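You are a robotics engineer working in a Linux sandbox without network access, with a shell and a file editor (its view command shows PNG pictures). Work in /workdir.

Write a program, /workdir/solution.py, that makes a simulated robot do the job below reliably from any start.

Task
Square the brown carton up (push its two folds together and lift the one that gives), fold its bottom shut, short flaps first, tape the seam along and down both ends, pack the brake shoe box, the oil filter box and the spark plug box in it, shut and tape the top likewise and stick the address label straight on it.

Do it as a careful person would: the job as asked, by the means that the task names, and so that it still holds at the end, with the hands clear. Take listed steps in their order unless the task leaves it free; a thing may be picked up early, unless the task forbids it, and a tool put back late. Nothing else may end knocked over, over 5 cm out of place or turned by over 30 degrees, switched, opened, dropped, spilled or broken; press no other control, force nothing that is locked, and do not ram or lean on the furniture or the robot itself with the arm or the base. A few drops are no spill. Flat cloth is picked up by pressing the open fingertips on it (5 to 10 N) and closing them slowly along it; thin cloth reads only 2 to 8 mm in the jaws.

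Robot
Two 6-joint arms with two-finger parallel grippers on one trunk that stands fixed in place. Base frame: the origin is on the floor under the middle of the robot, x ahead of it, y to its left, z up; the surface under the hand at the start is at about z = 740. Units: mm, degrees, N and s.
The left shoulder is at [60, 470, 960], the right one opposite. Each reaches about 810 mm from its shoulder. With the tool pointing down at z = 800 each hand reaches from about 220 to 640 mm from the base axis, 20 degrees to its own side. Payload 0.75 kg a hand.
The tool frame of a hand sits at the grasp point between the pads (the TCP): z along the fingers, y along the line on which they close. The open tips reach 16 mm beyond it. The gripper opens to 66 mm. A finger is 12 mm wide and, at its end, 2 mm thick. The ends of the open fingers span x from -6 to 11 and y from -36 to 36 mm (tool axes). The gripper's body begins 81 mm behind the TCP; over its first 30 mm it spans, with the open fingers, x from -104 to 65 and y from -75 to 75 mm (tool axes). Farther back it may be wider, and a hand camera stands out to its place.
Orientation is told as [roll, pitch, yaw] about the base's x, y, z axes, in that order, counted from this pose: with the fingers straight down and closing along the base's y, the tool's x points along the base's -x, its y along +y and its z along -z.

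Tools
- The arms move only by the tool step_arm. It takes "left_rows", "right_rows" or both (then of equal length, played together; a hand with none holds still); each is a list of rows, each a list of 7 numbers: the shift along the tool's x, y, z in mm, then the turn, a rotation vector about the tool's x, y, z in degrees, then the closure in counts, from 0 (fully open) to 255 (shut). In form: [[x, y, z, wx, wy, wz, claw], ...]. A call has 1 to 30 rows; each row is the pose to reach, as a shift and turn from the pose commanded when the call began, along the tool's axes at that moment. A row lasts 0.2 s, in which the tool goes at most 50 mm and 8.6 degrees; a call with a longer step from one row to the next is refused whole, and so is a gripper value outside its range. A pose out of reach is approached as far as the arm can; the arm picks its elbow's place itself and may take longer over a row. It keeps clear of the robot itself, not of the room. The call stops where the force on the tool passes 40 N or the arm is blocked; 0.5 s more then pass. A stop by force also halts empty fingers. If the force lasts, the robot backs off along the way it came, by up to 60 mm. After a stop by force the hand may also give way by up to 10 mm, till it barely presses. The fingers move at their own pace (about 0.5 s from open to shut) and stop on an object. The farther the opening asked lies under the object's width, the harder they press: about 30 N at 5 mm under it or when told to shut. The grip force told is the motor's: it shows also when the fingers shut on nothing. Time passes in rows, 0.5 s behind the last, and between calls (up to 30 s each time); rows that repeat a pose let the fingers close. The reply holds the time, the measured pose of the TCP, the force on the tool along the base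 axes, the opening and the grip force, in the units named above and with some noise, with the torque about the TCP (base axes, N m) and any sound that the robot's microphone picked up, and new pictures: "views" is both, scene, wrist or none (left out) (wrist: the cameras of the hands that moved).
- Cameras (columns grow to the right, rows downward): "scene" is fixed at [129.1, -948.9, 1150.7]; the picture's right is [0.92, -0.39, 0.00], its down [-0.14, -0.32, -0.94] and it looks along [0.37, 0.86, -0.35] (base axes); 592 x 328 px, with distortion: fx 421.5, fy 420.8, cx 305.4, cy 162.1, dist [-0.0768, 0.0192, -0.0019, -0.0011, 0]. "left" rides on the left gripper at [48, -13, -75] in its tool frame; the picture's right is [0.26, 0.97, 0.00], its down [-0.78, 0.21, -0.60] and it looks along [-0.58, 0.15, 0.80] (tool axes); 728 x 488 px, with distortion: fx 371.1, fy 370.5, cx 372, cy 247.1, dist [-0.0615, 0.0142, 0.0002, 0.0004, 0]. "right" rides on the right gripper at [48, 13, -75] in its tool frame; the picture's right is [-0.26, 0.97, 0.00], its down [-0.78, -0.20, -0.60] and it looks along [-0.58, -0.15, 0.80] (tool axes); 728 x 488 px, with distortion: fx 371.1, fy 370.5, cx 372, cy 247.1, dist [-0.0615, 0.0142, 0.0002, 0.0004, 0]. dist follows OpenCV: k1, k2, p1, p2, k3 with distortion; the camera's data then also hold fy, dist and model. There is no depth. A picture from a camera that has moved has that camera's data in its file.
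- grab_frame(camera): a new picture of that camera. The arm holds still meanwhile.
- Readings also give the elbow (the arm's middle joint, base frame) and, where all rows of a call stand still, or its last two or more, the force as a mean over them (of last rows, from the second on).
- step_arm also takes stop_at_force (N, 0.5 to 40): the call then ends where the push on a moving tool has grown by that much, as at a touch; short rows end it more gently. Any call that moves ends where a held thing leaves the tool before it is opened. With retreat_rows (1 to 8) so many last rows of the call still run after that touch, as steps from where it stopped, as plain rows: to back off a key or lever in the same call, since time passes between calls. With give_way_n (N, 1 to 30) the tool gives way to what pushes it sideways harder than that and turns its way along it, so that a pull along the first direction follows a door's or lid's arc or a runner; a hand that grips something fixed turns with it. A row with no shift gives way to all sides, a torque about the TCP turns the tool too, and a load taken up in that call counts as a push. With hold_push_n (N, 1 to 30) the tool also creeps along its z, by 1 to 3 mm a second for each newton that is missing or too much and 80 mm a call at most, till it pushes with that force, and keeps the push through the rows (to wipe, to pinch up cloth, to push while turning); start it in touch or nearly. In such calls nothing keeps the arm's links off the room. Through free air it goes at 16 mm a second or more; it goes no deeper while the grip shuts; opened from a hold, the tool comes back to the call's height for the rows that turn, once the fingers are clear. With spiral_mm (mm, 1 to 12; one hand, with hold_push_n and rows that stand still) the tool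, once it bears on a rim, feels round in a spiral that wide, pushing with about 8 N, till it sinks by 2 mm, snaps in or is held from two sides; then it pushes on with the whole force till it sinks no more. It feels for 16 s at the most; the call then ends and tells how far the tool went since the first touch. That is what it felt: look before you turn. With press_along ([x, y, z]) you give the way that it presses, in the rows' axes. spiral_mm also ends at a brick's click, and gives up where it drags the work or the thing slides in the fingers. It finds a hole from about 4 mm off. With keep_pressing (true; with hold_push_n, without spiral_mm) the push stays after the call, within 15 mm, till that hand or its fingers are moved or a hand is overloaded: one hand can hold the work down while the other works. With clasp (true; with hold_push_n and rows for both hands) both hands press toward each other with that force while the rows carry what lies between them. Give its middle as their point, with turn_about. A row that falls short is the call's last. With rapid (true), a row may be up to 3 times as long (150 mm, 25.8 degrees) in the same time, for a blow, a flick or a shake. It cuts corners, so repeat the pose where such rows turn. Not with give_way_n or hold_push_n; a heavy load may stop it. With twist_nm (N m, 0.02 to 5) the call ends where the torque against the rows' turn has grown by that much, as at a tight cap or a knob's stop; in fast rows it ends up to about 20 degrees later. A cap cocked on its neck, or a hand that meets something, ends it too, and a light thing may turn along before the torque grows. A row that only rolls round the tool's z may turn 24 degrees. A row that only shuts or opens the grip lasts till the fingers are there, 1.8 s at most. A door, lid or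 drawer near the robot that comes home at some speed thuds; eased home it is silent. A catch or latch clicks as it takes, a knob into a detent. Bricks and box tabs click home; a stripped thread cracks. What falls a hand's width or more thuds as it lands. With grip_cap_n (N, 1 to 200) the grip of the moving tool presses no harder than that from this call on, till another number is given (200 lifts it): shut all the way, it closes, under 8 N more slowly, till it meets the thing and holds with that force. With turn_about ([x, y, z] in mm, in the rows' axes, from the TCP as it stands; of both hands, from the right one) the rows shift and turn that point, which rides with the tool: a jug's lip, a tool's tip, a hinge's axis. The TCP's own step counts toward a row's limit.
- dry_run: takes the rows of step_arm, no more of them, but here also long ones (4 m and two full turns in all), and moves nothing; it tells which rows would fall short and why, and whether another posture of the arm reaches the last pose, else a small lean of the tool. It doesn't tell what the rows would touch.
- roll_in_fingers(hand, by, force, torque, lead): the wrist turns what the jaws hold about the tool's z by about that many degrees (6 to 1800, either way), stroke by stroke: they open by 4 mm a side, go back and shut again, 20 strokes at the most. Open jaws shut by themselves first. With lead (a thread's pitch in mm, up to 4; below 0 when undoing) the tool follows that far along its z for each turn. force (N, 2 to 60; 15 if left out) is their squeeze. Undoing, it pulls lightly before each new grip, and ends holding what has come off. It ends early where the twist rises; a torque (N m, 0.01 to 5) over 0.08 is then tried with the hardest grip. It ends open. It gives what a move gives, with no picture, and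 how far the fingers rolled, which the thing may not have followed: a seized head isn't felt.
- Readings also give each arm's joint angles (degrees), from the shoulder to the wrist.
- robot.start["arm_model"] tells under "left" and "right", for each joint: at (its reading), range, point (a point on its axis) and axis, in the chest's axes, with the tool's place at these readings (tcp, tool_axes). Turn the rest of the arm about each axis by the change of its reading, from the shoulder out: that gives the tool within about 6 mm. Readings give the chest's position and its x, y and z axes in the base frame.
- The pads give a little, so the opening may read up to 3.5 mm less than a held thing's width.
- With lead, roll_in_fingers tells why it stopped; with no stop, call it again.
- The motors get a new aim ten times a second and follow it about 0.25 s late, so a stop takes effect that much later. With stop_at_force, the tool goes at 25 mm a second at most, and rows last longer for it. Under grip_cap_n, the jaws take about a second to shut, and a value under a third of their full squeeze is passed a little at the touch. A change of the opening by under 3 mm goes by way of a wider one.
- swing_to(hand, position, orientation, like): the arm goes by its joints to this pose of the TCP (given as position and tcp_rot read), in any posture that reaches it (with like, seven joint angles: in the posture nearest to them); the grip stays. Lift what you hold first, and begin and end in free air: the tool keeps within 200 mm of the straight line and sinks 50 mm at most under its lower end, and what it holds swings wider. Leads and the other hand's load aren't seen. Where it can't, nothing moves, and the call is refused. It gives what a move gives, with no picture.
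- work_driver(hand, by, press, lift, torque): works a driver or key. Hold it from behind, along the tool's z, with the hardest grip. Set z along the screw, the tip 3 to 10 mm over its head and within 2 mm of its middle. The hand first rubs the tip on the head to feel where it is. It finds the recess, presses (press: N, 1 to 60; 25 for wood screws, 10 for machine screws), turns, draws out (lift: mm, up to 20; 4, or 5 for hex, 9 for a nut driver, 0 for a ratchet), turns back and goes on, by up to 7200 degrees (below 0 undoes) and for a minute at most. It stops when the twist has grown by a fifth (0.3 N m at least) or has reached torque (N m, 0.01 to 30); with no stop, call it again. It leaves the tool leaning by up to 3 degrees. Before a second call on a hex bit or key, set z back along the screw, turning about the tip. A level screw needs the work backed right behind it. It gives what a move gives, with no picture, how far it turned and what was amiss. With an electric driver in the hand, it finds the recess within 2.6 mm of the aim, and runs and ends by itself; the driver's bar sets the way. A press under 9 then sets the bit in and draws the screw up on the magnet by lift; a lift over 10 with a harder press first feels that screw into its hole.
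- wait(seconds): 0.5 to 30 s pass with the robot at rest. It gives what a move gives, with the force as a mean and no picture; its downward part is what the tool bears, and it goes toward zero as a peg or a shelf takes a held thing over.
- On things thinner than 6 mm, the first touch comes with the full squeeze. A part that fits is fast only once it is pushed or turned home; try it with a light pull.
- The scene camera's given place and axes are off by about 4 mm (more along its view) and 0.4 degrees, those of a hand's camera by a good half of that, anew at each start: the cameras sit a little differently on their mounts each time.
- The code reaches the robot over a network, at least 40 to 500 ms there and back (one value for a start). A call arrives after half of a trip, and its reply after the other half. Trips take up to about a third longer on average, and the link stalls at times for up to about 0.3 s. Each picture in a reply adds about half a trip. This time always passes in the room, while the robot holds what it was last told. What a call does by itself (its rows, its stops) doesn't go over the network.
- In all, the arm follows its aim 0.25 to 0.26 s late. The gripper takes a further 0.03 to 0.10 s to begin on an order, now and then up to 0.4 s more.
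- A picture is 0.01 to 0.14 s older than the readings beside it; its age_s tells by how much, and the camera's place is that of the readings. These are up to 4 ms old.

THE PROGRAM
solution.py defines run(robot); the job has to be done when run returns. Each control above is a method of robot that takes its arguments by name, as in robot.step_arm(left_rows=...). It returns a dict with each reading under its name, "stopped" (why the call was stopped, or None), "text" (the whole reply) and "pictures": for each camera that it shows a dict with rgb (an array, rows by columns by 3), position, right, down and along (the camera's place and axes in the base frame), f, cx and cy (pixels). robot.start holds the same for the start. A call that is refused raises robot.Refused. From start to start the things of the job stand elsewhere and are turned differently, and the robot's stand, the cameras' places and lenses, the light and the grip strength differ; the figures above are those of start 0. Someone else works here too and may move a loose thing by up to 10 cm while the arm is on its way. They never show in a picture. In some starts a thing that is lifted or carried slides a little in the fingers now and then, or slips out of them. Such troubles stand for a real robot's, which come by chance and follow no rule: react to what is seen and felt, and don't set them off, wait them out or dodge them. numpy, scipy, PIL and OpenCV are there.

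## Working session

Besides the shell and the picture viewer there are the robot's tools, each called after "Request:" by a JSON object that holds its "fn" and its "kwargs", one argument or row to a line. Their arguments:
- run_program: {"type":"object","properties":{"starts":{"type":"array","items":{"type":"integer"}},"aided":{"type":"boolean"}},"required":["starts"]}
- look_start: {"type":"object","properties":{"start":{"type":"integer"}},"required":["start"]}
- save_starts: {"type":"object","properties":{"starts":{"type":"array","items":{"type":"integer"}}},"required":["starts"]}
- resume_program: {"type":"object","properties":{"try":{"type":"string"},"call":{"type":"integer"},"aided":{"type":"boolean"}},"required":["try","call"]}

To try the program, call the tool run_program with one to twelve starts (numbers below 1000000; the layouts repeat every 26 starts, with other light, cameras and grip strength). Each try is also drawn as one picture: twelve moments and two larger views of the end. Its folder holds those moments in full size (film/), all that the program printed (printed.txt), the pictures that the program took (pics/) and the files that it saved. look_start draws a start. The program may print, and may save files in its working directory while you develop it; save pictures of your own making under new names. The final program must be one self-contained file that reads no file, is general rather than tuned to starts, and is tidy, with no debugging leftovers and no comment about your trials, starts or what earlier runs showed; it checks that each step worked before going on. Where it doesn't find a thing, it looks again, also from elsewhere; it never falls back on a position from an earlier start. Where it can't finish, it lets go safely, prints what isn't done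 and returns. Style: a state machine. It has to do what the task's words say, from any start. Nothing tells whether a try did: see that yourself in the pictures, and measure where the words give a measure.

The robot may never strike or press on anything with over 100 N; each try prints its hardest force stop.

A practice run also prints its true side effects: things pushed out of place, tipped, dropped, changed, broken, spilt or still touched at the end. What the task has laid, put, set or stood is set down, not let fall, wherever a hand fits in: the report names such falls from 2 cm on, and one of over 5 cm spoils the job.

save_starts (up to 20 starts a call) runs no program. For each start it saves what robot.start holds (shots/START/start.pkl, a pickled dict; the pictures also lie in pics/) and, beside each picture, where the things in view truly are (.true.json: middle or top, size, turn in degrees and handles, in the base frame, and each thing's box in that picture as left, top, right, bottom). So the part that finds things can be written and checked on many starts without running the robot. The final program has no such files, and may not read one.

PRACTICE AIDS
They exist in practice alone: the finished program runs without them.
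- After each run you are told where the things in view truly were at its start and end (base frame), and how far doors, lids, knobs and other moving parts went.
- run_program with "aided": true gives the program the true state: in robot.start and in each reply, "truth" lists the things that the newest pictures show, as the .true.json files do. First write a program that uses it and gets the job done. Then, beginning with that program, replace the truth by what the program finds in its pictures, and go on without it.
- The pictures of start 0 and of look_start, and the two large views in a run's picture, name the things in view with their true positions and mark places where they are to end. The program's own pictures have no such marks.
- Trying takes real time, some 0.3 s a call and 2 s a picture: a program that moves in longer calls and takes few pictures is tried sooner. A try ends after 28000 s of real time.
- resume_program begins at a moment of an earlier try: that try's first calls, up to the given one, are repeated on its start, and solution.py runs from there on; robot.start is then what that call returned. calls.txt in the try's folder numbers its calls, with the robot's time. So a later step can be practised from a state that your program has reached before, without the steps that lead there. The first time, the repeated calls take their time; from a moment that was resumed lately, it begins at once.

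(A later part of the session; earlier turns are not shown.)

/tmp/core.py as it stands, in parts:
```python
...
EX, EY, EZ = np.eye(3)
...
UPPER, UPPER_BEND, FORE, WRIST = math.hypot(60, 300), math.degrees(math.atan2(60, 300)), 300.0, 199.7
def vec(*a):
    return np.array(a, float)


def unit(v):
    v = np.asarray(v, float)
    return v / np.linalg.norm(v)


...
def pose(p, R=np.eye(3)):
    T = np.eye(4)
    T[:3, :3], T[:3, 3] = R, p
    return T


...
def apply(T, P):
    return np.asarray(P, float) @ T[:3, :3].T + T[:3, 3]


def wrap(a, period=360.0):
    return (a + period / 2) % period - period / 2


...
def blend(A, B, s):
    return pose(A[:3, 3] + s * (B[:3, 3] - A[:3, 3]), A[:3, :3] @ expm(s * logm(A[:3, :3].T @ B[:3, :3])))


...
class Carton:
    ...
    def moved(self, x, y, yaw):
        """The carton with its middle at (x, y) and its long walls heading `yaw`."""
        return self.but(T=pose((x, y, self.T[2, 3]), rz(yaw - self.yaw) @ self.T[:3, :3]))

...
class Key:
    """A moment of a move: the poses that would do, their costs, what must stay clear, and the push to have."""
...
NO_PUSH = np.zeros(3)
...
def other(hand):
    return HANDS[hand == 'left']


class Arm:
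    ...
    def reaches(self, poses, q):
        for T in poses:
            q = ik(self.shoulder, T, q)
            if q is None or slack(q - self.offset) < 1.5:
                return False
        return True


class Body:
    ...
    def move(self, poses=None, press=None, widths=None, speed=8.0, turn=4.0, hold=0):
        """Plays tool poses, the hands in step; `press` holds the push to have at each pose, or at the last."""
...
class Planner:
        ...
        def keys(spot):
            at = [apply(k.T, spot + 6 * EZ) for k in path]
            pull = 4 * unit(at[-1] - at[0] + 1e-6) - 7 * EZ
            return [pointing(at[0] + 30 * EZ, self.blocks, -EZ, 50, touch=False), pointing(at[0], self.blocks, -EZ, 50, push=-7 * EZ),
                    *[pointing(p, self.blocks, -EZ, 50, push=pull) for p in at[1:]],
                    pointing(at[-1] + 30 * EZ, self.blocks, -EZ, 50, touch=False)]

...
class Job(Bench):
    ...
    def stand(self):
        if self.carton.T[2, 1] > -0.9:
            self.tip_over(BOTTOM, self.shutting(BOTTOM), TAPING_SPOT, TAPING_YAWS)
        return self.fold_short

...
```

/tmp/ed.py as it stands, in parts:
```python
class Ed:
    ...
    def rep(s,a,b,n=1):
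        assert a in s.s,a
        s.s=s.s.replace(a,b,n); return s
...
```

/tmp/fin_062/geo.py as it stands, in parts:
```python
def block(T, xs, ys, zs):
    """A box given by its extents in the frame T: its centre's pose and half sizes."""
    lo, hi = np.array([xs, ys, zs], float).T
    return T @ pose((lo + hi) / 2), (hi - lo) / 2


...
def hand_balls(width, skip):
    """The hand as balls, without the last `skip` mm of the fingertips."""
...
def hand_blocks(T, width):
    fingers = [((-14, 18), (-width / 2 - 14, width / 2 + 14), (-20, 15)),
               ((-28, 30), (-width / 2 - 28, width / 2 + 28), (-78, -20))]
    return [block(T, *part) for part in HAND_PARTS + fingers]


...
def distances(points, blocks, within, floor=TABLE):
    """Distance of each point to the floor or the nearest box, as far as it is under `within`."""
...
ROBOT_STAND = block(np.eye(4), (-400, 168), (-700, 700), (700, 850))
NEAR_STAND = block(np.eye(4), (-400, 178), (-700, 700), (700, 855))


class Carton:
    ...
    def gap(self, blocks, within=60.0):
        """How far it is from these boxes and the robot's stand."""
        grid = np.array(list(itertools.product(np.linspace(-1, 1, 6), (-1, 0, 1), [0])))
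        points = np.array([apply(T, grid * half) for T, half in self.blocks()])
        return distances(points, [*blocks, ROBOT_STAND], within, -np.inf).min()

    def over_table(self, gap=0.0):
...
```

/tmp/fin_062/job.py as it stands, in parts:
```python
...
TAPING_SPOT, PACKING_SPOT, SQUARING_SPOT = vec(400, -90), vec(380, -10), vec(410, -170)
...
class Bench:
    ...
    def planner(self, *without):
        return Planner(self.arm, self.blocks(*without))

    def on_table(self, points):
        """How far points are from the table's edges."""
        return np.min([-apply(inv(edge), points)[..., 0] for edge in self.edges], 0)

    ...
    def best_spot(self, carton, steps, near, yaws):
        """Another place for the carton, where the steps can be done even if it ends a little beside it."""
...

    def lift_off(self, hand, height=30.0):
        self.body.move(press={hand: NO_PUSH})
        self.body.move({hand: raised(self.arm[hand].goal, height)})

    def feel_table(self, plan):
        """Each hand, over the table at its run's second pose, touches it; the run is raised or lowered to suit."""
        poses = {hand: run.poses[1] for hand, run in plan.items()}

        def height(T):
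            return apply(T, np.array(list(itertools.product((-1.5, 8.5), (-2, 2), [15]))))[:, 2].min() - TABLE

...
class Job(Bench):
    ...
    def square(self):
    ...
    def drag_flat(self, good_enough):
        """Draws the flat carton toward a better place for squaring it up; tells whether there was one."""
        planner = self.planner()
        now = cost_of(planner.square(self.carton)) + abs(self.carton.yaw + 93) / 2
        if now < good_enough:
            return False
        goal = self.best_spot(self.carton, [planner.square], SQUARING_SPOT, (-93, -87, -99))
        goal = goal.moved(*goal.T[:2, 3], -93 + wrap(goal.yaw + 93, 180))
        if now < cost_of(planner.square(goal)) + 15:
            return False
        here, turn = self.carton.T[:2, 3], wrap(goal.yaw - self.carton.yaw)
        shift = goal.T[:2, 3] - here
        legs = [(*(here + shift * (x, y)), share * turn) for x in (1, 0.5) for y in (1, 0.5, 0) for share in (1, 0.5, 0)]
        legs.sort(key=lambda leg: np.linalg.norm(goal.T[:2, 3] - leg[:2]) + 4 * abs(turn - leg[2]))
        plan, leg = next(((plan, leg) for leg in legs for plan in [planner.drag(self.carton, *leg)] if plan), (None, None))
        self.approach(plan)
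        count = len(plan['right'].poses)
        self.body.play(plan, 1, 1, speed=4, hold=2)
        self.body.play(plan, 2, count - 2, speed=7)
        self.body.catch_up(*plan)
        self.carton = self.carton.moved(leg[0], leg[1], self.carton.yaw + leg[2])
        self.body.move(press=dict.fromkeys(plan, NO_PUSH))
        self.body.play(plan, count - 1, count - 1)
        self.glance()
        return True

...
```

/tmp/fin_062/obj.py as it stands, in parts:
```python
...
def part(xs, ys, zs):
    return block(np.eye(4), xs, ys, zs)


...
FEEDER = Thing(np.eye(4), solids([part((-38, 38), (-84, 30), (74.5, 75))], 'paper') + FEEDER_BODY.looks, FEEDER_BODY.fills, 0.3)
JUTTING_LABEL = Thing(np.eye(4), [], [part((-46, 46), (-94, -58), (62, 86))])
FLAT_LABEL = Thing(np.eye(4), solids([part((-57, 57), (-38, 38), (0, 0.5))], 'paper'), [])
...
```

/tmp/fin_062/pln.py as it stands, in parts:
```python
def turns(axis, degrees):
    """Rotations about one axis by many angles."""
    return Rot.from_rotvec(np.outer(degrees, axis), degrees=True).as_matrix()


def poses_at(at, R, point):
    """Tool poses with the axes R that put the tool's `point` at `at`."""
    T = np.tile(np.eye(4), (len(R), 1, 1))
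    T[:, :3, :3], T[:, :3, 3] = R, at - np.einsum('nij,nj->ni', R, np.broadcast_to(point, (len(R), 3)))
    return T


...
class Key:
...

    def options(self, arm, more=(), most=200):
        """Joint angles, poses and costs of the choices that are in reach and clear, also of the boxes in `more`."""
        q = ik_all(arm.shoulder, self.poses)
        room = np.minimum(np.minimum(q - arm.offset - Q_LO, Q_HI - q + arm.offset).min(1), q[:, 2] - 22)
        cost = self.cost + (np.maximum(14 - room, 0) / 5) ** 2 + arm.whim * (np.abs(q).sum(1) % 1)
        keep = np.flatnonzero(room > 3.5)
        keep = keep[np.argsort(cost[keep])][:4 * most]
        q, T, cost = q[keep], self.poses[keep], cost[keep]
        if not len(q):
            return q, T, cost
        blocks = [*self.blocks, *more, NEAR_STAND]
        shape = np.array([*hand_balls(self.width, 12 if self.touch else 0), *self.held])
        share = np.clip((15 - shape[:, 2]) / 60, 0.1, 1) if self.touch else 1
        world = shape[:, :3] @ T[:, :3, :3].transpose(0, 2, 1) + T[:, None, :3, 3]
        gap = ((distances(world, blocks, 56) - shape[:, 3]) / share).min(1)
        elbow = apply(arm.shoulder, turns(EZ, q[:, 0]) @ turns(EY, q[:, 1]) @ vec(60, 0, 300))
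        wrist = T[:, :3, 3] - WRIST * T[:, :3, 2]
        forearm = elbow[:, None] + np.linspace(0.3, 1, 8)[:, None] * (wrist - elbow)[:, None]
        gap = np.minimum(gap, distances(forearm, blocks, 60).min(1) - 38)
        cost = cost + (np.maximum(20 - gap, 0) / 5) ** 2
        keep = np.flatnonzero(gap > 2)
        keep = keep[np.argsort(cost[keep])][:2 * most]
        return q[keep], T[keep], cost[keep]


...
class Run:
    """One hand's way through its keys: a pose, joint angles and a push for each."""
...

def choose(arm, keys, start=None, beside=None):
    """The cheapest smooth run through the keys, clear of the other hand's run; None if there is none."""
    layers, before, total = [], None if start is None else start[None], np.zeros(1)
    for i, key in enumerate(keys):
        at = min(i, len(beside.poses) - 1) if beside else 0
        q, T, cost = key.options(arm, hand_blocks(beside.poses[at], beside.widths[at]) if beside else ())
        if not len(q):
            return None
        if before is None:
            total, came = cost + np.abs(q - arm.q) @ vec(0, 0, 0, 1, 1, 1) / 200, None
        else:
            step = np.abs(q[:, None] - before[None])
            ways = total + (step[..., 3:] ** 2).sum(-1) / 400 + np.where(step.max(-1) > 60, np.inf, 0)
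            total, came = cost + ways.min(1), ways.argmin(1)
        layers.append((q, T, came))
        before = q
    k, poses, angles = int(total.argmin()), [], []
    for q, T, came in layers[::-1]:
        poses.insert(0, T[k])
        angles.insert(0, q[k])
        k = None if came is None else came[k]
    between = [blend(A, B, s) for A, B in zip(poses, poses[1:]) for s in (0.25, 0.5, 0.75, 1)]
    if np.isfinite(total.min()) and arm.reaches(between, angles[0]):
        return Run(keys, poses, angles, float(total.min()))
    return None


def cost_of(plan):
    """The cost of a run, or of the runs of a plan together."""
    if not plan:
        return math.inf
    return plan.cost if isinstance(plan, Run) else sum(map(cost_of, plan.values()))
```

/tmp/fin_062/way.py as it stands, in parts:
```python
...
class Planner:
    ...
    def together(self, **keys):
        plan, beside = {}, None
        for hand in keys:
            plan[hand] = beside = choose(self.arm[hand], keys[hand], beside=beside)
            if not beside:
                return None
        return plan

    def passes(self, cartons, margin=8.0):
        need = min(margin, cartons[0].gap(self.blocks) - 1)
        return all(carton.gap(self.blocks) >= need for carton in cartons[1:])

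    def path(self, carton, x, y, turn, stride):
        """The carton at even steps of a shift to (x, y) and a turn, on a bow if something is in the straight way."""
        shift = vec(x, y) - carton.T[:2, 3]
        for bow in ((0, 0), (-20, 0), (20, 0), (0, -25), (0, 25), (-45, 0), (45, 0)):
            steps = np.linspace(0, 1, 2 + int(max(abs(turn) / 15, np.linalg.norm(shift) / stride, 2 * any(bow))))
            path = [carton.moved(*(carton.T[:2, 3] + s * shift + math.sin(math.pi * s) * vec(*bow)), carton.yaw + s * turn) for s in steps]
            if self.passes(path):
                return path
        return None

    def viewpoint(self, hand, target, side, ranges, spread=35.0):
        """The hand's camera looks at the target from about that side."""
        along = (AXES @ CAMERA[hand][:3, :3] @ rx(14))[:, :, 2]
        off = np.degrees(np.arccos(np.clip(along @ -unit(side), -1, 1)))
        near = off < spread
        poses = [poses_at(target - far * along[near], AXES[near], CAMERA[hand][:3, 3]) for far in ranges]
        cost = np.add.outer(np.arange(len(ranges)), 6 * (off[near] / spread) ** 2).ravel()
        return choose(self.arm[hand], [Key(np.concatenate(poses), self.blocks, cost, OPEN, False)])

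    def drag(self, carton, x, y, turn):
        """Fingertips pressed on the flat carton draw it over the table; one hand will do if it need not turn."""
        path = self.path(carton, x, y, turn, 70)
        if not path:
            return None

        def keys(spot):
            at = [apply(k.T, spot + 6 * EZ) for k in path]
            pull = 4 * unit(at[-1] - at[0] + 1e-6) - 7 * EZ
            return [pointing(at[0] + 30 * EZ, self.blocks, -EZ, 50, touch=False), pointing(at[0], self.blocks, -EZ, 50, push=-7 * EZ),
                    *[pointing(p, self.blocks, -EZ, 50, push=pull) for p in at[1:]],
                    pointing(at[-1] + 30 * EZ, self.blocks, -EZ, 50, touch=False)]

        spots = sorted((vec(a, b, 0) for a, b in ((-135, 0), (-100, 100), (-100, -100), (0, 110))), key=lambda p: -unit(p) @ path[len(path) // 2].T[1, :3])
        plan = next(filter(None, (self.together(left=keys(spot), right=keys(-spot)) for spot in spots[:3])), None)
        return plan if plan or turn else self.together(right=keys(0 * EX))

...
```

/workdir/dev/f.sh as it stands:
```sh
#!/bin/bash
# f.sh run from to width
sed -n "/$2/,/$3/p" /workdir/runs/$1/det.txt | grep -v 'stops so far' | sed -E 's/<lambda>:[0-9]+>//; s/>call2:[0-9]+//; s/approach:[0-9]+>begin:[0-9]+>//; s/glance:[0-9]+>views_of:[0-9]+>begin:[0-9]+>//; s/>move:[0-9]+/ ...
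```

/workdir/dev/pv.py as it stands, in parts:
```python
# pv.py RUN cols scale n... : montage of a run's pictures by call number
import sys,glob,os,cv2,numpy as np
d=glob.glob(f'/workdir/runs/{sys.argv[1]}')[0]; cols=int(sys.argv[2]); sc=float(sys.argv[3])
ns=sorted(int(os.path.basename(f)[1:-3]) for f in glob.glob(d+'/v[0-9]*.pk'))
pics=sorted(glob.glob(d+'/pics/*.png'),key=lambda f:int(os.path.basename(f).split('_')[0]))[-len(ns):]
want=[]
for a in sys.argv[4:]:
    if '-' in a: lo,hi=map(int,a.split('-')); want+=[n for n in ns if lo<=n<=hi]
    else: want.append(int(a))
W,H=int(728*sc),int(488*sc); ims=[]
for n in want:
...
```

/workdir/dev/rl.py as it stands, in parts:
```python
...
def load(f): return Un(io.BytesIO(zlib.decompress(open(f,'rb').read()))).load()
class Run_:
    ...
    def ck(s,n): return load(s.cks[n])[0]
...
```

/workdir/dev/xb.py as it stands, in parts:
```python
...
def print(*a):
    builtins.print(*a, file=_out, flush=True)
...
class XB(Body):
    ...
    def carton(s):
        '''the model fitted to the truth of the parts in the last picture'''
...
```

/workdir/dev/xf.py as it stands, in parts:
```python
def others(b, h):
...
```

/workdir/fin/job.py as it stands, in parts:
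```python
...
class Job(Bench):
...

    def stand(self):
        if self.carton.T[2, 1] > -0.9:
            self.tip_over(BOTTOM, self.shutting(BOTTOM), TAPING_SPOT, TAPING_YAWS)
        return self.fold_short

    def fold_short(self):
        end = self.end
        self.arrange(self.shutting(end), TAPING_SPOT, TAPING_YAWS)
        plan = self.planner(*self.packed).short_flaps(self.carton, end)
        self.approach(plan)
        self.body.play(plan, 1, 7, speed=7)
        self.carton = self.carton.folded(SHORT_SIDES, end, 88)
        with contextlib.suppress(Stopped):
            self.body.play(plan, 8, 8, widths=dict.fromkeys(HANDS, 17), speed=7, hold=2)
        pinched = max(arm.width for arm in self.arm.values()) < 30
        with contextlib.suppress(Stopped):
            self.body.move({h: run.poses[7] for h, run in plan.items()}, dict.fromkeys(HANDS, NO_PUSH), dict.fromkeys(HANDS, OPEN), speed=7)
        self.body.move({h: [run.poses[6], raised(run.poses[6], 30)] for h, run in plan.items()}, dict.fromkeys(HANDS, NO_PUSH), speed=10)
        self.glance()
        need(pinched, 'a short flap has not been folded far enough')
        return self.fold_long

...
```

```bash
cd /workdir/dev; ls ../runs/062_start75/film; python3 pv.py 062_start75 3 0.7 156 163 182 184 185 211; for r in 062_start69 062_start65 062_start52; do ./f.sh $r '== tape' '== check_tape' 190 | grep -E 'tape:23(19|20)' | sed -E 's/.*rows[0-9]+//' | head -9; echo; done
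```

```text
00_0s.png
01_34s.png
02_79s.png
03_124s.png
04_158s.png
05_200s.png
06_268s.png
07_310s.png
08_362s.png
09_439s.png
10_575s.png
11_664s.png
[156, 163, 182, 184, 185, 211]
 heard: rip, rip | l at[414 -50 891] lag[ 4 1.8 -0.3] p[-1.9 -5.7 -1.8] F[-3 12 4] w0.0 | r at[ 339 -287 864] lag[ 4.6 -9.2 -2.8] p[1.9 5.7 0 ] F[ -2 -12 2
 | l at[414 -49 891] lag[ 4.3 2.8 -0.2] p[-1 -2.8 -0.9] F[-1 8 4] w0.0 | r at[ 337 -287 864] lag[ 2.2 -8.6 -3.1] p[1 2.8 0 ] F[-2 -6 -8] w23.1
 heard: snap | l at[415 -49 891] lag[ 5.2 3 -0.6] p[-1 -2.8 -0.9] F[-1 7 4] w0.0 | r at[ 336 -295 869] lag[ 3.6 -11.3 2 ] p[1 2.8 0 ] F[ -8 -11 1] w23.0
 heard: rip, rip | l at[423 -41 890] lag[ 2.9 1.8 -1.3] p[-1.7 -5.7 -1.8] F[2 9 4] w0.0 | r at[ 351 -277 865] lag[-0.4 -6.3 -2.4] p[1.7 5.7 0 ] F[ -2 -11 0
 | l at[423 -40 890] lag[ 2.9 2 -1.2] p[-0.9 -2.9 -0.9] F[-5 9 4] w0.0 | r at[ 349 -277 864] lag[-2.8 -5.7 -2.6] p[0.9 2.9 0 ] F[-2 -5 -8] w22.9
 heard: snap | l at[423 -41 890] lag[ 3 1.9 -1.4] p[-0.9 -2.9 -0.9] F[-4 8 3] w0.0 | r at[ 351 -288 869] lag[ 1.4 -10.6 2 ] p[0.9 2.9 0 ] F[-8 -9 -2] w22.9
 heard: rip, rip, snap, rip | l at[313 90 816] lag[ 2.7 1.3 -1 ] p[-1 -5.9 -1.8] F[-2 12 7] w0.0 | r at[ 273 -152 791] lag[ 4 -5.2 -1.5] p[1 5.9 0 ] F[ 0 
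 | l at[313 90 816] lag[ 2.7 1.4 -1 ] p[-0.5 -3 -0.9] F[-2 6 3] w0.0 | r at[ 269 -152 789] lag[ 0.2 -5.5 -3.4] p[0.5 3 0 ] F[-1 -6 -8] w22.9
 heard: snap | l at[313 90 815] lag[ 3 1.5 -1.6] p[-0.5 -3 -0.9] F[-1 8 3] w0.0 | r at[ 274 -161 795] lag[ 5.7 -7.9 2.4] p[0.5 3 0 ] F[ -5 -13 -2] w22.9

 heard: rip, rip | l at[410 -34 892] lag[5.9 3 0.8] p[-2.4 -5.5 -1.8] F[-3 14 3] w0.0 | r at[ 311 -266 860] lag[ 0.9 -9.9 -6.8] p[2.4 5.5 0 ] F[ -4 -12 2] 
 | l at[412 -33 892] lag[7.5 3.8 0.8] p[-1.2 -2.8 -0.9] F[-3 9 3] w0.0 | r at[ 311 -266 862] lag[ 0.5 -9.7 -5.4] p[1.2 2.8 0 ] F[-3 -7 -7] w23.0
 heard: snap | l at[413 -32 892] lag[9.2 4.9 0.5] p[-1.2 -2.8 -0.9] F[-2 10 3] w0.0 | r at[ 311 -275 868] lag[ 3.4 -12 1.4] p[1.2 2.8 0 ] F[-10 -13 2] w23.
 heard: rip, rip | l at[424 -40 891] lag[ 4.1 3.5 -0.8] p[-1.9 -5.7 -1.8] F[-5 14 4] w0.0 | r at[ 345 -277 862] lag[-0.4 -6.6 -5 ] p[1.9 5.7 0 ] F[ -3 -11 
 | l at[425 -40 891] lag[ 5.5 3.3 -0.7] p[-0.9 -2.9 -0.9] F[-1 8 3] w0.0 | r at[ 346 -278 863] lag[ 0.3 -8 -4.1] p[0.9 2.9 0 ] F[-1 -6 -7] w23.0
 heard: snap | l at[425 -40 891] lag[ 5.7 3.4 -0.8] p[-0.9 -2.9 -0.9] F[0 6 3] w0.0 | r at[ 348 -287 869] lag[ 3.9 -10.9 1.8] p[0.9 2.9 0 ] F[ -9 -10 -1] w
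 heard: rip, rip, snap, rip | l at[329 101 816] lag[ 0.9 1.5 -0.9] p[ 0.4 -6 -1.8] F[-4 13 6] w0.0 | r at[ 348 -145 791] lag[ 4.3 -5.6 -1.9] p[-0.4 6 0 ] 
 | l at[329 100 816] lag[ 1 1.4 -0.9] p[ 0.2 -3 -0.9] F[-3 9 4] w0.0 | r at[ 350 -146 791] lag[ 6.2 -6.5 -2 ] p[-0.2 3 0 ] F[ 1 -5 -9] w23.0
 heard: snap | l at[329 100 816] lag[ 1.2 1.2 -1 ] p[ 0.2 -3 -0.9] F[-4 9 5] w0.0 | r at[ 353 -154 796] lag[ 8.4 -7.9 3 ] p[-0.2 3 0 ] F[ -5 -11 -1] w23.0

 heard: rip | l at[396 -73 891] lag[-1.5 -1.5 -1.1] p[-1.9 -5.7 -1.8] F[1 6 4] w0.0 | r at[ 322 -304 861] lag[ 0.7 -6.7 -5.8] p[1.9 5.7 0 ] F[-1 -9 1] w25.
 | l at[396 -72 891] lag[-0.8 -0.5 -1 ] p[-1 -2.8 -0.9] F[-6 11 2] w0.0 | r at[ 320 -303 864] lag[-0.7 -5 -3 ] p[1 2.8 0 ] F[-2 -5 -8] w26.2
 heard: snap | l at[398 -71 891] lag[ 1 0.7 -0.9] p[-1 -2.8 -0.9] F[-6 9 2] w0.0 | r at[ 323 -314 870] lag[ 3.8 -10.4 2.4] p[1 2.8 0 ] F[ -7 -11 1] w25.6
 heard: rip | l at[363 117 891] lag[-0 -0.5 -0.6] p[-1.7 -5.7 -1.8] F[-3 9 2] w0.0 | r at[ 291 -114 862] lag[-3.7 -2.3 -5.4] p[1.7 5.7 0 ] F[ 0 -8 -1] w25.
 | l at[365 116 890] lag[ 1.6 -0.9 -1.2] p[-0.9 -2.9 -0.9] F[-1 6 2] w0.0 | r at[ 295 -114 862] lag[-0.1 -2.4 -5.4] p[0.9 2.9 0 ] F[-5 -6 -8] w25.0
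 heard: snap | l at[367 118 890] lag[ 3.6 0.6 -1.2] p[-0.9 -2.9 -0.9] F[-1 7 3] w0.0 | r at[ 299 -125 868] lag[ 6.1 -7.5 1.2] p[0.9 2.9 0 ] F[ -7 -13 -1] w
 heard: rip, rip, snap, rip | l at[365 53 817] lag[-0.3 -1.5 -0.2] p[-1.7 -5.7 -1.8] F[0 8 5] w0.0 | r at[ 301 -180 791] lag[ 4.2 -6.3 -1.2] p[1.7 5.7 0 ]
 | l at[365 53 817] lag[-0.4 -1.3 -0.3] p[-0.9 -2.9 -0.9] F[-1 6 1] w0.0 | r at[ 297 -179 791] lag[-0.1 -4.7 -1.4] p[0.9 2.9 0 ] F[ -0 -4 -10] w24.6
 heard: snap | l at[365 54 816] lag[-0.2 -1 -0.5] p[-0.9 -2.9 -0.9] F[-1 6 3] w0.0 | r at[ 302 -190 795] lag[ 7.3 -9.7 2.3] p[0.9 2.9 0 ] F[ -7 -10 -2] w2
```

View /workdir/view/a.png

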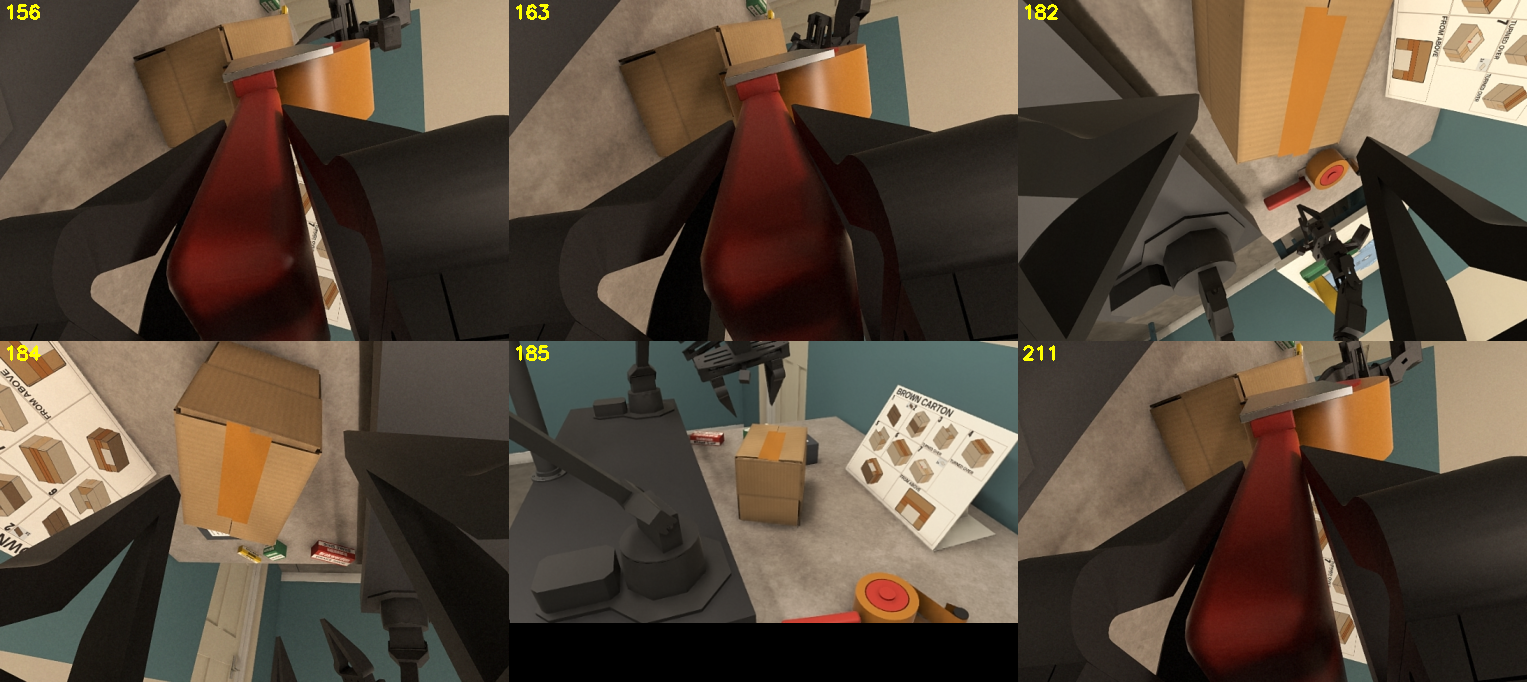

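```bash
cd /workdir/dev; cat > t_tmp.py <<'E'
from ed import Ed
with Ed('geo.py') as e:
    e.rep('''        grid = np.array(list(itertools.product(np.linspace(-1, 1, 6), (-1, 0, 1), [0])))
        points = np.array([apply(T, grid * half) for T, half in self.blocks()])
        return distances(points, [*blocks, ROBOT_STAND], within, -np.inf).min()
''','''        points = np.array([apply(T, PANEL * half) for T, half in self.blocks()])
        return distances(points, [*blocks, ROBOT_STAND], within, -np.inf).min()
''')
    e.rep('''NEAR_STAND = block(np.eye(4), (-400, 178), (-700, 700), (700, 855))
''','''PANEL = np.array(list(itertools.product(np.linspace(-1, 1, 15), np.linspace(-1, 1, 4), [0])))
''')
with Ed('obj.py') as e:
    e.rep("[part((-46, 46), (-94, -58), (62, 86))]","[part((-46, 46), (-94, -58), (0, 86))]")
with Ed('pln.py') as e:
    e.between('''        blocks = [*self.blocks, *more, NEAR_STAND]''','''        cost = cost + (np.maximum(20 - gap''','''        blocks = [*self.blocks, *more, self.stand()]
        elbow = apply(arm.shoulder, turns(EZ, q[:, 0]) @ turns(EY, q[:, 1]) @ vec(60, 0, 300))
        wrist = T[:, :3, 3] - WRIST * T[:, :3, 2]
        forearm = elbow[:, None] + np.linspace(0.3, 1, 8)[:, None] * (wrist - elbow)[:, None]
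        gap = np.minimum(self.clearance(T, blocks), distances(forearm, blocks, 60).min(1) - 38)
''')
    e.rep('''    def options(self, arm, more=(), most=200):''','''    def stand(self):
        """The robot's stand, with room for the command to lie beside the hand when it pushes."""
        return pose((10 + 0.6 * np.linalg.norm(self.push[:2]), 0, 5)) @ ROBOT_STAND[0], ROBOT_STAND[1]

    def clearance(self, T, blocks):
        """How far the hand, in each of these poses, is from the boxes; fingertips that are to touch count less."""
        shape = np.array([*hand_balls(self.width, 12 if self.touch else 0), *self.held])
        share = np.clip((15 - shape[:, 2]) / 60, 0.1, 1) if self.touch else 1
        world = shape[:, :3] @ T[:, :3, :3].transpose(0, 2, 1) + T[:, None, :3, 3]
        return ((distances(world, blocks, 56) - shape[:, 3]) / share).min(1)

    def sweep(self, following, A, B):
        """The clearance on the way from each of the poses A to its B, from what stands still until the following key."""
        still = set(map(id, following.blocks))
        blocks, key = [b for b in self.blocks if id(b) in still] + [self.stand()], self if self.touch else following
        turn = Rot.from_matrix(A[:, :3, :3].transpose(0, 2, 1) @ B[:, :3, :3]).as_rotvec()
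        between = [poses_at(A[:, :3, 3] + s * (B - A)[:, :3, 3], A[:, :3, :3] @ Rot.from_rotvec(s * turn).as_matrix(), 0 * EX)
                   for s in (0.25, 0.5, 0.75)]
        return key.clearance(np.concatenate(between), blocks).reshape(3, -1).min(0)

    def options(self, arm, more=(), most=200):''')
    e.between('''def choose(arm, keys''','''def cost_of(plan)''','''def turning(before, after):
    """What it costs to go from each of some joint angles to each of others."""
    step = np.abs(before[:, None] - after[None])
    return (step[..., 3:] ** 2).sum(-1) / 400 + np.where(step.max(-1) > 60, np.inf, 0)


def totals(costs, steps):
    """For each choice of each layer, the cost of the cheapest way there from the first layer."""
    found = [costs[0]]
    for cost, step in zip(costs[1:], steps):
        found.append(cost + (found[-1][:, None] + step).min(0))
    return found


def choose(arm, keys, start=None, beside=None):
    """The cheapest smooth run through the keys, clear of the other hand's run; None if there is none."""
    layers = []
    for i, key in enumerate(keys):
        at = min(i, len(beside.poses) - 1) if beside else 0
        layers.append(key.options(arm, hand_blocks(beside.poses[at], beside.widths[at]) if beside else ()))
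        if not len(layers[-1][0]):
            return None
    q, T, costs = map(list, zip(*layers))
    costs[0] = costs[0] + (np.abs(q[0] - arm.q)[:, 3:].sum(1) / 200 if start is None else turning(start[None], q[0])[0])
    steps = [turning(*pair) for pair in zip(q, q[1:])]
    for _ in range(5):
        ahead = totals(costs, steps)
        picks, total = [ahead[-1].argmin()], float(ahead[-1].min())
        if total == math.inf:
            return None
        for before, step in zip(ahead[-2::-1], steps[::-1]):
            picks.insert(0, (before + step[:, picks[0]]).argmin())
        poses, angles = ([layer[k] for layer, k in zip(choices, picks)] for choices in (T, q))
        grazing = [i for i in range(len(steps)) if keys[i].sweep(keys[i + 1], poses[i][None], poses[i + 1][None])[0] < 1]
        if not grazing:
            between = [blend(A, B, s) for A, B in zip(poses, poses[1:]) for s in (0.25, 0.5, 0.75, 1)]
            return Run(keys, poses, angles, total) if arm.reaches(between, angles[0]) else None
        # Where the hand would graze something between two keys, the likeliest steps are checked and the bad ones barred.
        behind = totals(costs[::-1], [step.T for step in steps[::-1]])[::-1]
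        for i in grazing:
            through = ahead[i][:, None] + steps[i] + behind[i + 1]
            a, b = np.unravel_index(np.argsort(through, axis=None)[:120], through.shape)
            steps[i][a, b] += np.where(keys[i].sweep(keys[i + 1], T[i][a], T[i + 1][b]) < 3, np.inf, 0)
    return None


''')
E
python3 t_tmp.py; sed -n '/def options/,/^def pointing/p' ../fin/pln.py; cat dry3.py; grep -n "NEAR_STAND" ../fin/*.py
```

```text
    def options(self, arm, more=(), most=200):
        """Joint angles, poses and costs of the choices that are in reach and clear, also of the boxes in `more`."""
        q = ik_all(arm.shoulder, self.poses)
        room = np.minimum(np.minimum(q - arm.offset - Q_LO, Q_HI - q + arm.offset).min(1), q[:, 2] - 22)
        cost = self.cost + (np.maximum(14 - room, 0) / 5) ** 2 + arm.whim * (np.abs(q).sum(1) % 1)
        keep = np.flatnonzero(room > 3.5)
        keep = keep[np.argsort(cost[keep])][:4 * most]
        q, T, cost = q[keep], self.poses[keep], cost[keep]
        if not len(q):
            return q, T, cost
        blocks = [*self.blocks, *more, self.stand()]
        elbow = apply(arm.shoulder, turns(EZ, q[:, 0]) @ turns(EY, q[:, 1]) @ vec(60, 0, 300))
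        wrist = T[:, :3, 3] - WRIST * T[:, :3, 2]
        forearm = elbow[:, None] + np.linspace(0.3, 1, 8)[:, None] * (wrist - elbow)[:, None]
        gap = np.minimum(self.clearance(T, blocks), distances(forearm, blocks, 60).min(1) - 38)
        cost = cost + (np.maximum(20 - gap, 0) / 5) ** 2
        keep = np.flatnonzero(gap > 2)
        keep = keep[np.argsort(cost[keep])][:2 * most]
        return q[keep], T[keep], cost[keep]


def pointing(at, blocks, toward, spread=60.0, **more):
# noisy dry run with the real run loop: dry3.py starts (layout = n % 26, seed = n)
exec(open('/workdir/dev/dry2.py').read().split("if __name__")[0])
import io,contextlib as cl
class Noisy(Dry):
    def survey(s):
        for a in s.arm.values():
            a.offset=np.clip(s.rng.normal(0,1,6),-1.8,1.8)*vec(.9,.5,.4,2.7,1.4,1.9); a.adopt()
        r=super().survey(); d=pose((*s.rng.normal(0,2.5,2),0))
        s.carton=s.carton.but(d@s.carton.T); s.things={n:t.at(d@t.T) for n,t in s.things.items()}; s.gun_left=s.gun_home=s.things[GUN_NAME].T
        s.hang=s.rng.uniform(67,84); return r
    def glance(s,*a,**k):
        if not any(a.press.any() for a in s.arm.values()): s.carton=s.carton.but(shifted(s.carton.T,s.rng.normal(0,1,3)*(3,3,1.2)))
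        return super().glance(*a,**k)
    def see_gun(s,doubt=(5,)):
        if doubt[0]==8 and s.hold[3]==75: s.hold[3]=s.hang
        else: s.hold[3]=min(s.hold[3]+s.rng.uniform(0,1),90)
        return super().see_gun()
    def leave_gun(s):
        super().leave_gun(); s.things[GUN_NAME]=GUN.at(shifted(s.gun_home,s.rng.normal(0,1,3)*(7,4,1))); s.gun_left=s.things[GUN_NAME].T
    def enter(s,state):
        if state.__name__==s.when:
            s.when=None; name=list(BOXES)[s.rng.integers(3)]
            for _ in range(30):
                b=s.things[name].at(shifted(s.things[name].T,(*s.rng.uniform(-70,70,2),s.rng.uniform(-20,20))))
                if s.on_table(b.rim()).min()>10 and distances(b.rim(),s.blocks(name)+s.carton.blocks()+[ROBOT_STAND],50,-1e9).min()>20:
                    s.things[name]=b; s.line+=f' MOVED{name[0]}{b.T[:2,3].round()}'; raise Trouble('moved')
        return super().enter(state)
    def fails(s,state,why):
        tb=traceback.extract_tb(why.__traceback__) if isinstance(why,Exception) else []
        if str(why)!='moved': s.line+=f'\n      !{state.__name__}: {why!r:.90} '+'>'.join(f'{f.name}:{f.lineno}' for f in tb[3:] if f.name!='need')+'\n     '
        pickle.dump(s,open(f'/tmp/dj/{s.seed}_fail.pkl','wb')); s.troubles[state.__name__]+=1
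def one(n):
    R=Fake(n%26); J=R.job=Noisy(R); J.n=n%26; J.seed=n; J.rng=np.random.default_rng(n); J.line=''; t=time.time()
    J.when=[None,None,'square','stand','flip','spread'][J.rng.integers(6)]
    out=io.StringIO()
    with cl.redirect_stdout(out): J.run(J.survey)
    line=J.line.replace(' survey make_ro',' ').replace(' make_ro','').replace(' check_t','').replace(' fold_sh fold_lo tape',' F').replace(' turn tape','').replace(' stick_l press_l finish','')
    import re; line=re.sub(r'<-?\d+,-?\d+,\d+>','',line)
    print(n,f'({n%26})','OK' if not J.undone() else 'FAILED',f'sim {R.t:.0f} cpu {time.time()-t:.0f}',line,flush=True)
PATIENCE=4
if __name__=='__main__':
    from multiprocessing import Pool
    with Pool(int(os.environ.get("NP",2))) as p: p.map(one,[int(a) for a in sys.argv[1:] if a[0]!='-'],1)
```

```bash
cd /workdir/dev; cat dry2.py
```

```text
# kinematic dry run with stubbed perception: dry2.py starts...
import sys,os,pickle,time,traceback,json,types
os.environ['OMP_NUM_THREADS']=os.environ['OPENBLAS_NUM_THREADS']='1'
for f in 'kin vis geo pln mot per cal obj eye way job'.split(): exec(compile(open(f'/workdir/fin/{f}.py').read(),f'/workdir/fin/{f}.py','exec'))
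np.set_printoptions(suppress=True, precision=1, linewidth=200)
VERB='-v' in sys.argv
class Fake:
    class Refused(Exception): pass
    def __init__(s,n):
        s.start=pickle.load(open(f'/workdir/shots/{n}/start.pkl','rb')); s.n=s.pics=s.t=0
        s.T={h:read_pose(h,s.start) for h in HANDS}; s.q={h:joints(h,s.start) for h in HANDS}; s.w=dict(left=66,right=66)
    def reply(s):
        s.n+=1; r=dict(stopped=None,text='')
        for h in HANDS:
            r[h+'_position']=s.T[h][:3,3]; r[h+'_tcp_rot']=to_rpy(s.T[h][:3,:3]); r[h+'_gripper_width']=s.w[h]; r[h+'_joint angles']=np.insert(s.q[h]*SIGN[h],2,0)
        return r
    def step_arm(s,left_rows=None,right_rows=None):
        for h,rows in (('left',left_rows),('right',right_rows)):
            if rows:
                a=s.job.arm[h]; T0=s.T[h]
                for r in rows:
                    s.T[h]=T0@pose(r[:3],expm(r[3:6])); q=ik(SHOULDER[h],s.T[h],s.q[h]); s.q[h]=s.q[h] if q is None else q
                s.w[h]=max(66*(1-rows[-1][6]/255),s.job.between if s.job.between and h==s.job.who else 0)
        s.t+=.2*len(left_rows or right_rows)+.8; return s.reply()
    def swing_to(s,hand,position,orientation,like):
        s.T[hand]=pose(position,from_rpy(orientation)); s.q[hand]=np.delete(like,2)*SIGN[hand]; return s.reply()
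GOOD=types.SimpleNamespace(support=.9,count=99)
fit_carton=lambda v,k,a,r=0:(k,GOOD); locate=lambda v,t,*a:(t,types.SimpleNamespace(support=.6,count=99)); strayed=lambda *a:None; fit_hold=lambda v,T,w,h,d:(np.append(h[:4],h[4] or -3.5),GOOD)
find_carton=lambda v,g,a:(g[1] if len(g)>1 else g[0],GOOD)
tape_at=lambda v,f,P:(P[:,0]>-60)
Body.settle=lambda s,*a,**k:None; Arm.lag=lambda s:np.zeros(3)
def look(s,c): s.body.robot.pics+=1
Eyes.look=look
def layout(n):
    T={}
    for c in ('left','right','scene'):
        d=json.load(open(f'/workdir/shots/{n}/pics/000_{c}.true.json'))
        for t in (d if isinstance(d,list) else d['things']): T[t['name']]=t
    p=f'/workdir/dev/truth/{n}.pkl'
    if os.path.exists(p): T.update(pickle.load(open(p,'rb')))
    return T
class Dry(Job):
    between=who=None
    def survey(s):
        p=f'/workdir/dev/truth/seen{s.n}.pkl'
        if os.path.exists(p):
            K,T,s.edges=pickle.load(open(p,'rb')); M={GUN_NAME:GUN,'label feeder':FEEDER,LABEL_NAME:JUTTING_LABEL,'leaflet':LEAFLET,**BOXES}
            s.carton=Carton(K); s.things={n:M[n].at(T[n]) for n in T}; s.gun_left=s.gun_home=T[GUN_NAME]
            for h in HANDS: s.body.travel(h,PARK,UNSEEN,OPEN)
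            return s.make_room
        T=layout(s.n); P=lambda t,off=0:pose([*t['centre'][:2],740],rz(t['yaw']))@pose([off,0,0])
        s.carton=Carton(P(T['brown carton'],75)).over_table(); F=P(T['label feeder'])
        s.things={GUN_NAME:GUN.at(P(T['red tape gun'])),'label feeder':FEEDER.at(F),LABEL_NAME:JUTTING_LABEL.at(F),**{b:BOXES[b].at(P(T[b])) for b in BOXES}}
        if 'leaflet' in T: s.things['leaflet']=LEAFLET.at(P(T['leaflet'])@pose((0,-96,0),rz(90)))
        s.gun_left=s.gun_home=s.things[GUN_NAME].T; a,b=T.get('edges',(max(190,F[0,3]-320),F[1,3]+330))
        s.edges=[pose((a,0,740),rz(180)),pose((0,b,740),rz(90))]
        for h in HANDS: s.body.travel(h,PARK,UNSEEN,OPEN)
        return s.make_room
    def feel_table(s,plan): pass
    sp=0
    def span(s): s.sp-=12; return s.sp
    def close_in(s,name,hand,run):
        r=super().close_in(name,hand,run); s.between,s.who=(22 if name==GUN_NAME else BOXES[name].size[1]),hand
        if name in BOXES: s.line+=f'({name[0]}{hand[0]})'
        return r
    def sight(s,name,hand):
        if name in s.packed: T=inv(seam(s.carton))@s.thing(name).T; s.line+=f'<{T[0,3]:.0f},{T[1,3]:.0f},{heading(T[:3,0])%180:.0f}>'
        s.between=None; return np.eye(4)
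    def slide_to(s,g): s.line+=f'[slide {g.T[0,3]:.0f},{g.T[1,3]:.0f},{g.yaw:.0f}]'; super().slide_to(g)
    def drag_flat(s,ok): r=super().drag_flat(ok); g=s.carton; s.line+=f'[drag {g.T[0,3]:.0f},{g.T[1,3]:.0f},{g.yaw:.0f}]'*r; return r
    def tip_over(s,*a): super().tip_over(*a); g=s.carton; s.line+=f'[to {g.T[0,3]:.0f},{g.T[1,3]:.0f},{g.yaw:.0f}]'
    def enter(s,state):
        t=time.time(); s.line+=' '+state.__name__[:7]; s.k=getattr(s,'k',0)+1; pickle.dump(s,open(f'/tmp/dj/{s.n}_{state.__name__}.pkl','wb'))
        try: return state()
        finally:
            if time.time()-t>25: s.line+=f'<{time.time()-t:.0f}s>'
def one(n):
    R=Fake(n); J=R.job=Dry(R); J.n=n; J.line=''; t=time.time(); st=J.survey
    try:
        while st: st=J.enter(st)
        J.line+=' OK'
    except Exception as e:
        tb=traceback.extract_tb(sys.exc_info()[2]); J.line+=f'\n   FAIL {e!r} '+'>'.join(f'{f.name}:{f.lineno}' for f in tb[2:])
    line=J.line.replace(' survey make_ro',' ').replace(' make_ro','').replace(' check_t','').replace(' fold_sh fold_lo tape',' F').replace(' turn tape','')
    print(n,line,f'| calls {R.n} pics {R.pics} sim {R.t:.0f} cpu {time.time()-t:.0f}',flush=True); return J
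if __name__=='__main__':
    from multiprocessing import Pool
    def job(n): one(n)
    with Pool(int(os.environ.get("NP",2))) as p: p.map(job,[int(a) for a in sys.argv[1:] if a[0]!='-'],1)
```

```bash
cd /workdir/dev; cat > t_tmp.py <<'E'
from ed import Ed
with Ed('way.py') as e:
    e.between('''    def path(self, carton, x, y, turn, stride):''','''    def viewpoint(''','''    def path(self, carton, x, y, turn, stride):
        """The carton at even steps of a shift to (x, y) and a turn; to get past things, on a bow or one after the other."""
        shift, bows = vec(x, y) - carton.T[:2, 3], ((0, 0), (-20, 0), (20, 0), (0, -25), (0, 25), (-45, 0), (45, 0))
        for lead, bow in itertools.product((0, 1, -1) if abs(turn) > 10 else (0,), bows):
            count = 1 + int((1 + abs(lead)) * max(abs(turn) / 15, np.linalg.norm(shift) / stride, 2 * any(bow)))
            steps = np.linspace(0, 1 + abs(lead), 2 * count + 1)
            shares = zip(np.clip(steps - (lead < 0), 0, 1), np.clip(steps - (lead > 0), 0, 1))
            path = [carton.moved(*(carton.T[:2, 3] + s * shift + math.sin(math.pi * s) * vec(*bow)), carton.yaw + t * turn) for s, t in shares]
            if self.passes(path):
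                return path[::2]
        return None

''')
    e.rep('''    def drag(self, carton, x, y, turn):
        """Fingertips pressed on the flat carton draw it over the table; one hand will do if it need not turn."""''','''    def drag(self, carton, x, y, turn, on_table):
        """Fingertips pressed on the flat carton draw it over the table; one hand will do if it need not turn."""''')
    e.between('''        spots = sorted((vec(a, b, 0) for a, b in ((-135, 0)''','''        return plan if plan or turn''','''        pairs = [vec(a, b, 0) for a, b in ((-135, 0), (-100, 100), (-100, -100), (0, 110), (-120, 50), (-120, -50))]
        spots = [spot for spot in pairs if min(on_table(apply(k.T, np.array([spot, -spot]))).min() for k in path) > 20]
        spots.sort(key=lambda spot: -unit(spot) @ path[len(path) // 2].T[1, :3])
        plan = next(filter(None, (self.together(left=keys(spot), right=keys(-spot)) for spot in spots[:4])), None)
''')
with Ed('job.py') as e:
    e.rep("planner.drag(self.carton, *leg)]","planner.drag(self.carton, *leg, self.on_table)]")
    e.rep('''        goal = self.best_spot(self.carton, [planner.square], SQUARING_SPOT, (-93, -87, -99))
        goal = goal.moved(*goal.T[:2, 3], -93 + wrap(goal.yaw + 93, 180))
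''','''        goal = self.best_spot(self.carton.moved(*SQUARING_SPOT, -93), [planner.square], SQUARING_SPOT, (-93, -87, -99))
''')
    e.between('''    def lift_off(self''','''    def feel_table''','''    def lift_off(self, hand, height=30.0):
        """The hand stops pushing and rises, toward its shoulder if it does not reach straight up."""
        arm = self.arm[hand]
        self.body.move(press={hand: NO_PUSH})
        inward = unit((arm.shoulder - arm.goal)[:3, 3] * (1, 1, 0))
        for share in (0, 0.5, 1, -0.5):
            with contextlib.suppress(NoWay):
                return self.body.move({hand: pose(height * (EZ + share * inward)) @ arm.goal})

''')
E
python3 t_tmp.py; cat > t_tmp.py <<'E'
from rl import *
R=Run_('062_start54'); J=R.ck(83); m=load(f'{R.d}/v096.pk'); k=m['carton']; 
k=k.moved(336,-212,-87)
B=hand_balls(0,0)
Key.stand0=Key.stand
Key.stand=lambda s:(pose((10,0,5))@ROBOT_STAND[0],ROBOT_STAND[1])
for i in range(2):
    plan=J.planner().square(k); a=J.arm['left']; print(cost_of(plan))
    if plan:
      run=plan['left']
      for j in range(5):
        cmd=a.step(run.q[j],np.zeros(6),run.pushes[j])[-1]
        g=lambda T:round((distances(apply(T,B[:,:3]),[ROBOT_STAND],80,-1e9)-B[:,3]).min(),1)
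        print(j,run.pushes[j],g(run.poses[j]),g(cmd),cmd[:3,3]-run.poses[j][:3,3])
    Key.stand=Key.stand0
E
python3 t_tmp.py
```

```text
199.17682835684727
0 [ 0. -0.  0.] 18.7 15.7 [-4.8 -9.9  9.9]
1 [ 0. -0.  0.] 13.5 9.4 [ -5.3 -10.8  10.1]
2 [  1.2 -22.    0. ] 13.9 -13.2 [-38.3 -40.2  28.5]
3 [  1.2 -22.    0. ] 13.9 -13.2 [-38.3 -40.2  28.5]
4 [  1.2 -22.    0. ] 13.9 -13.2 [-38.3 -40.2  28.5]
inf
```

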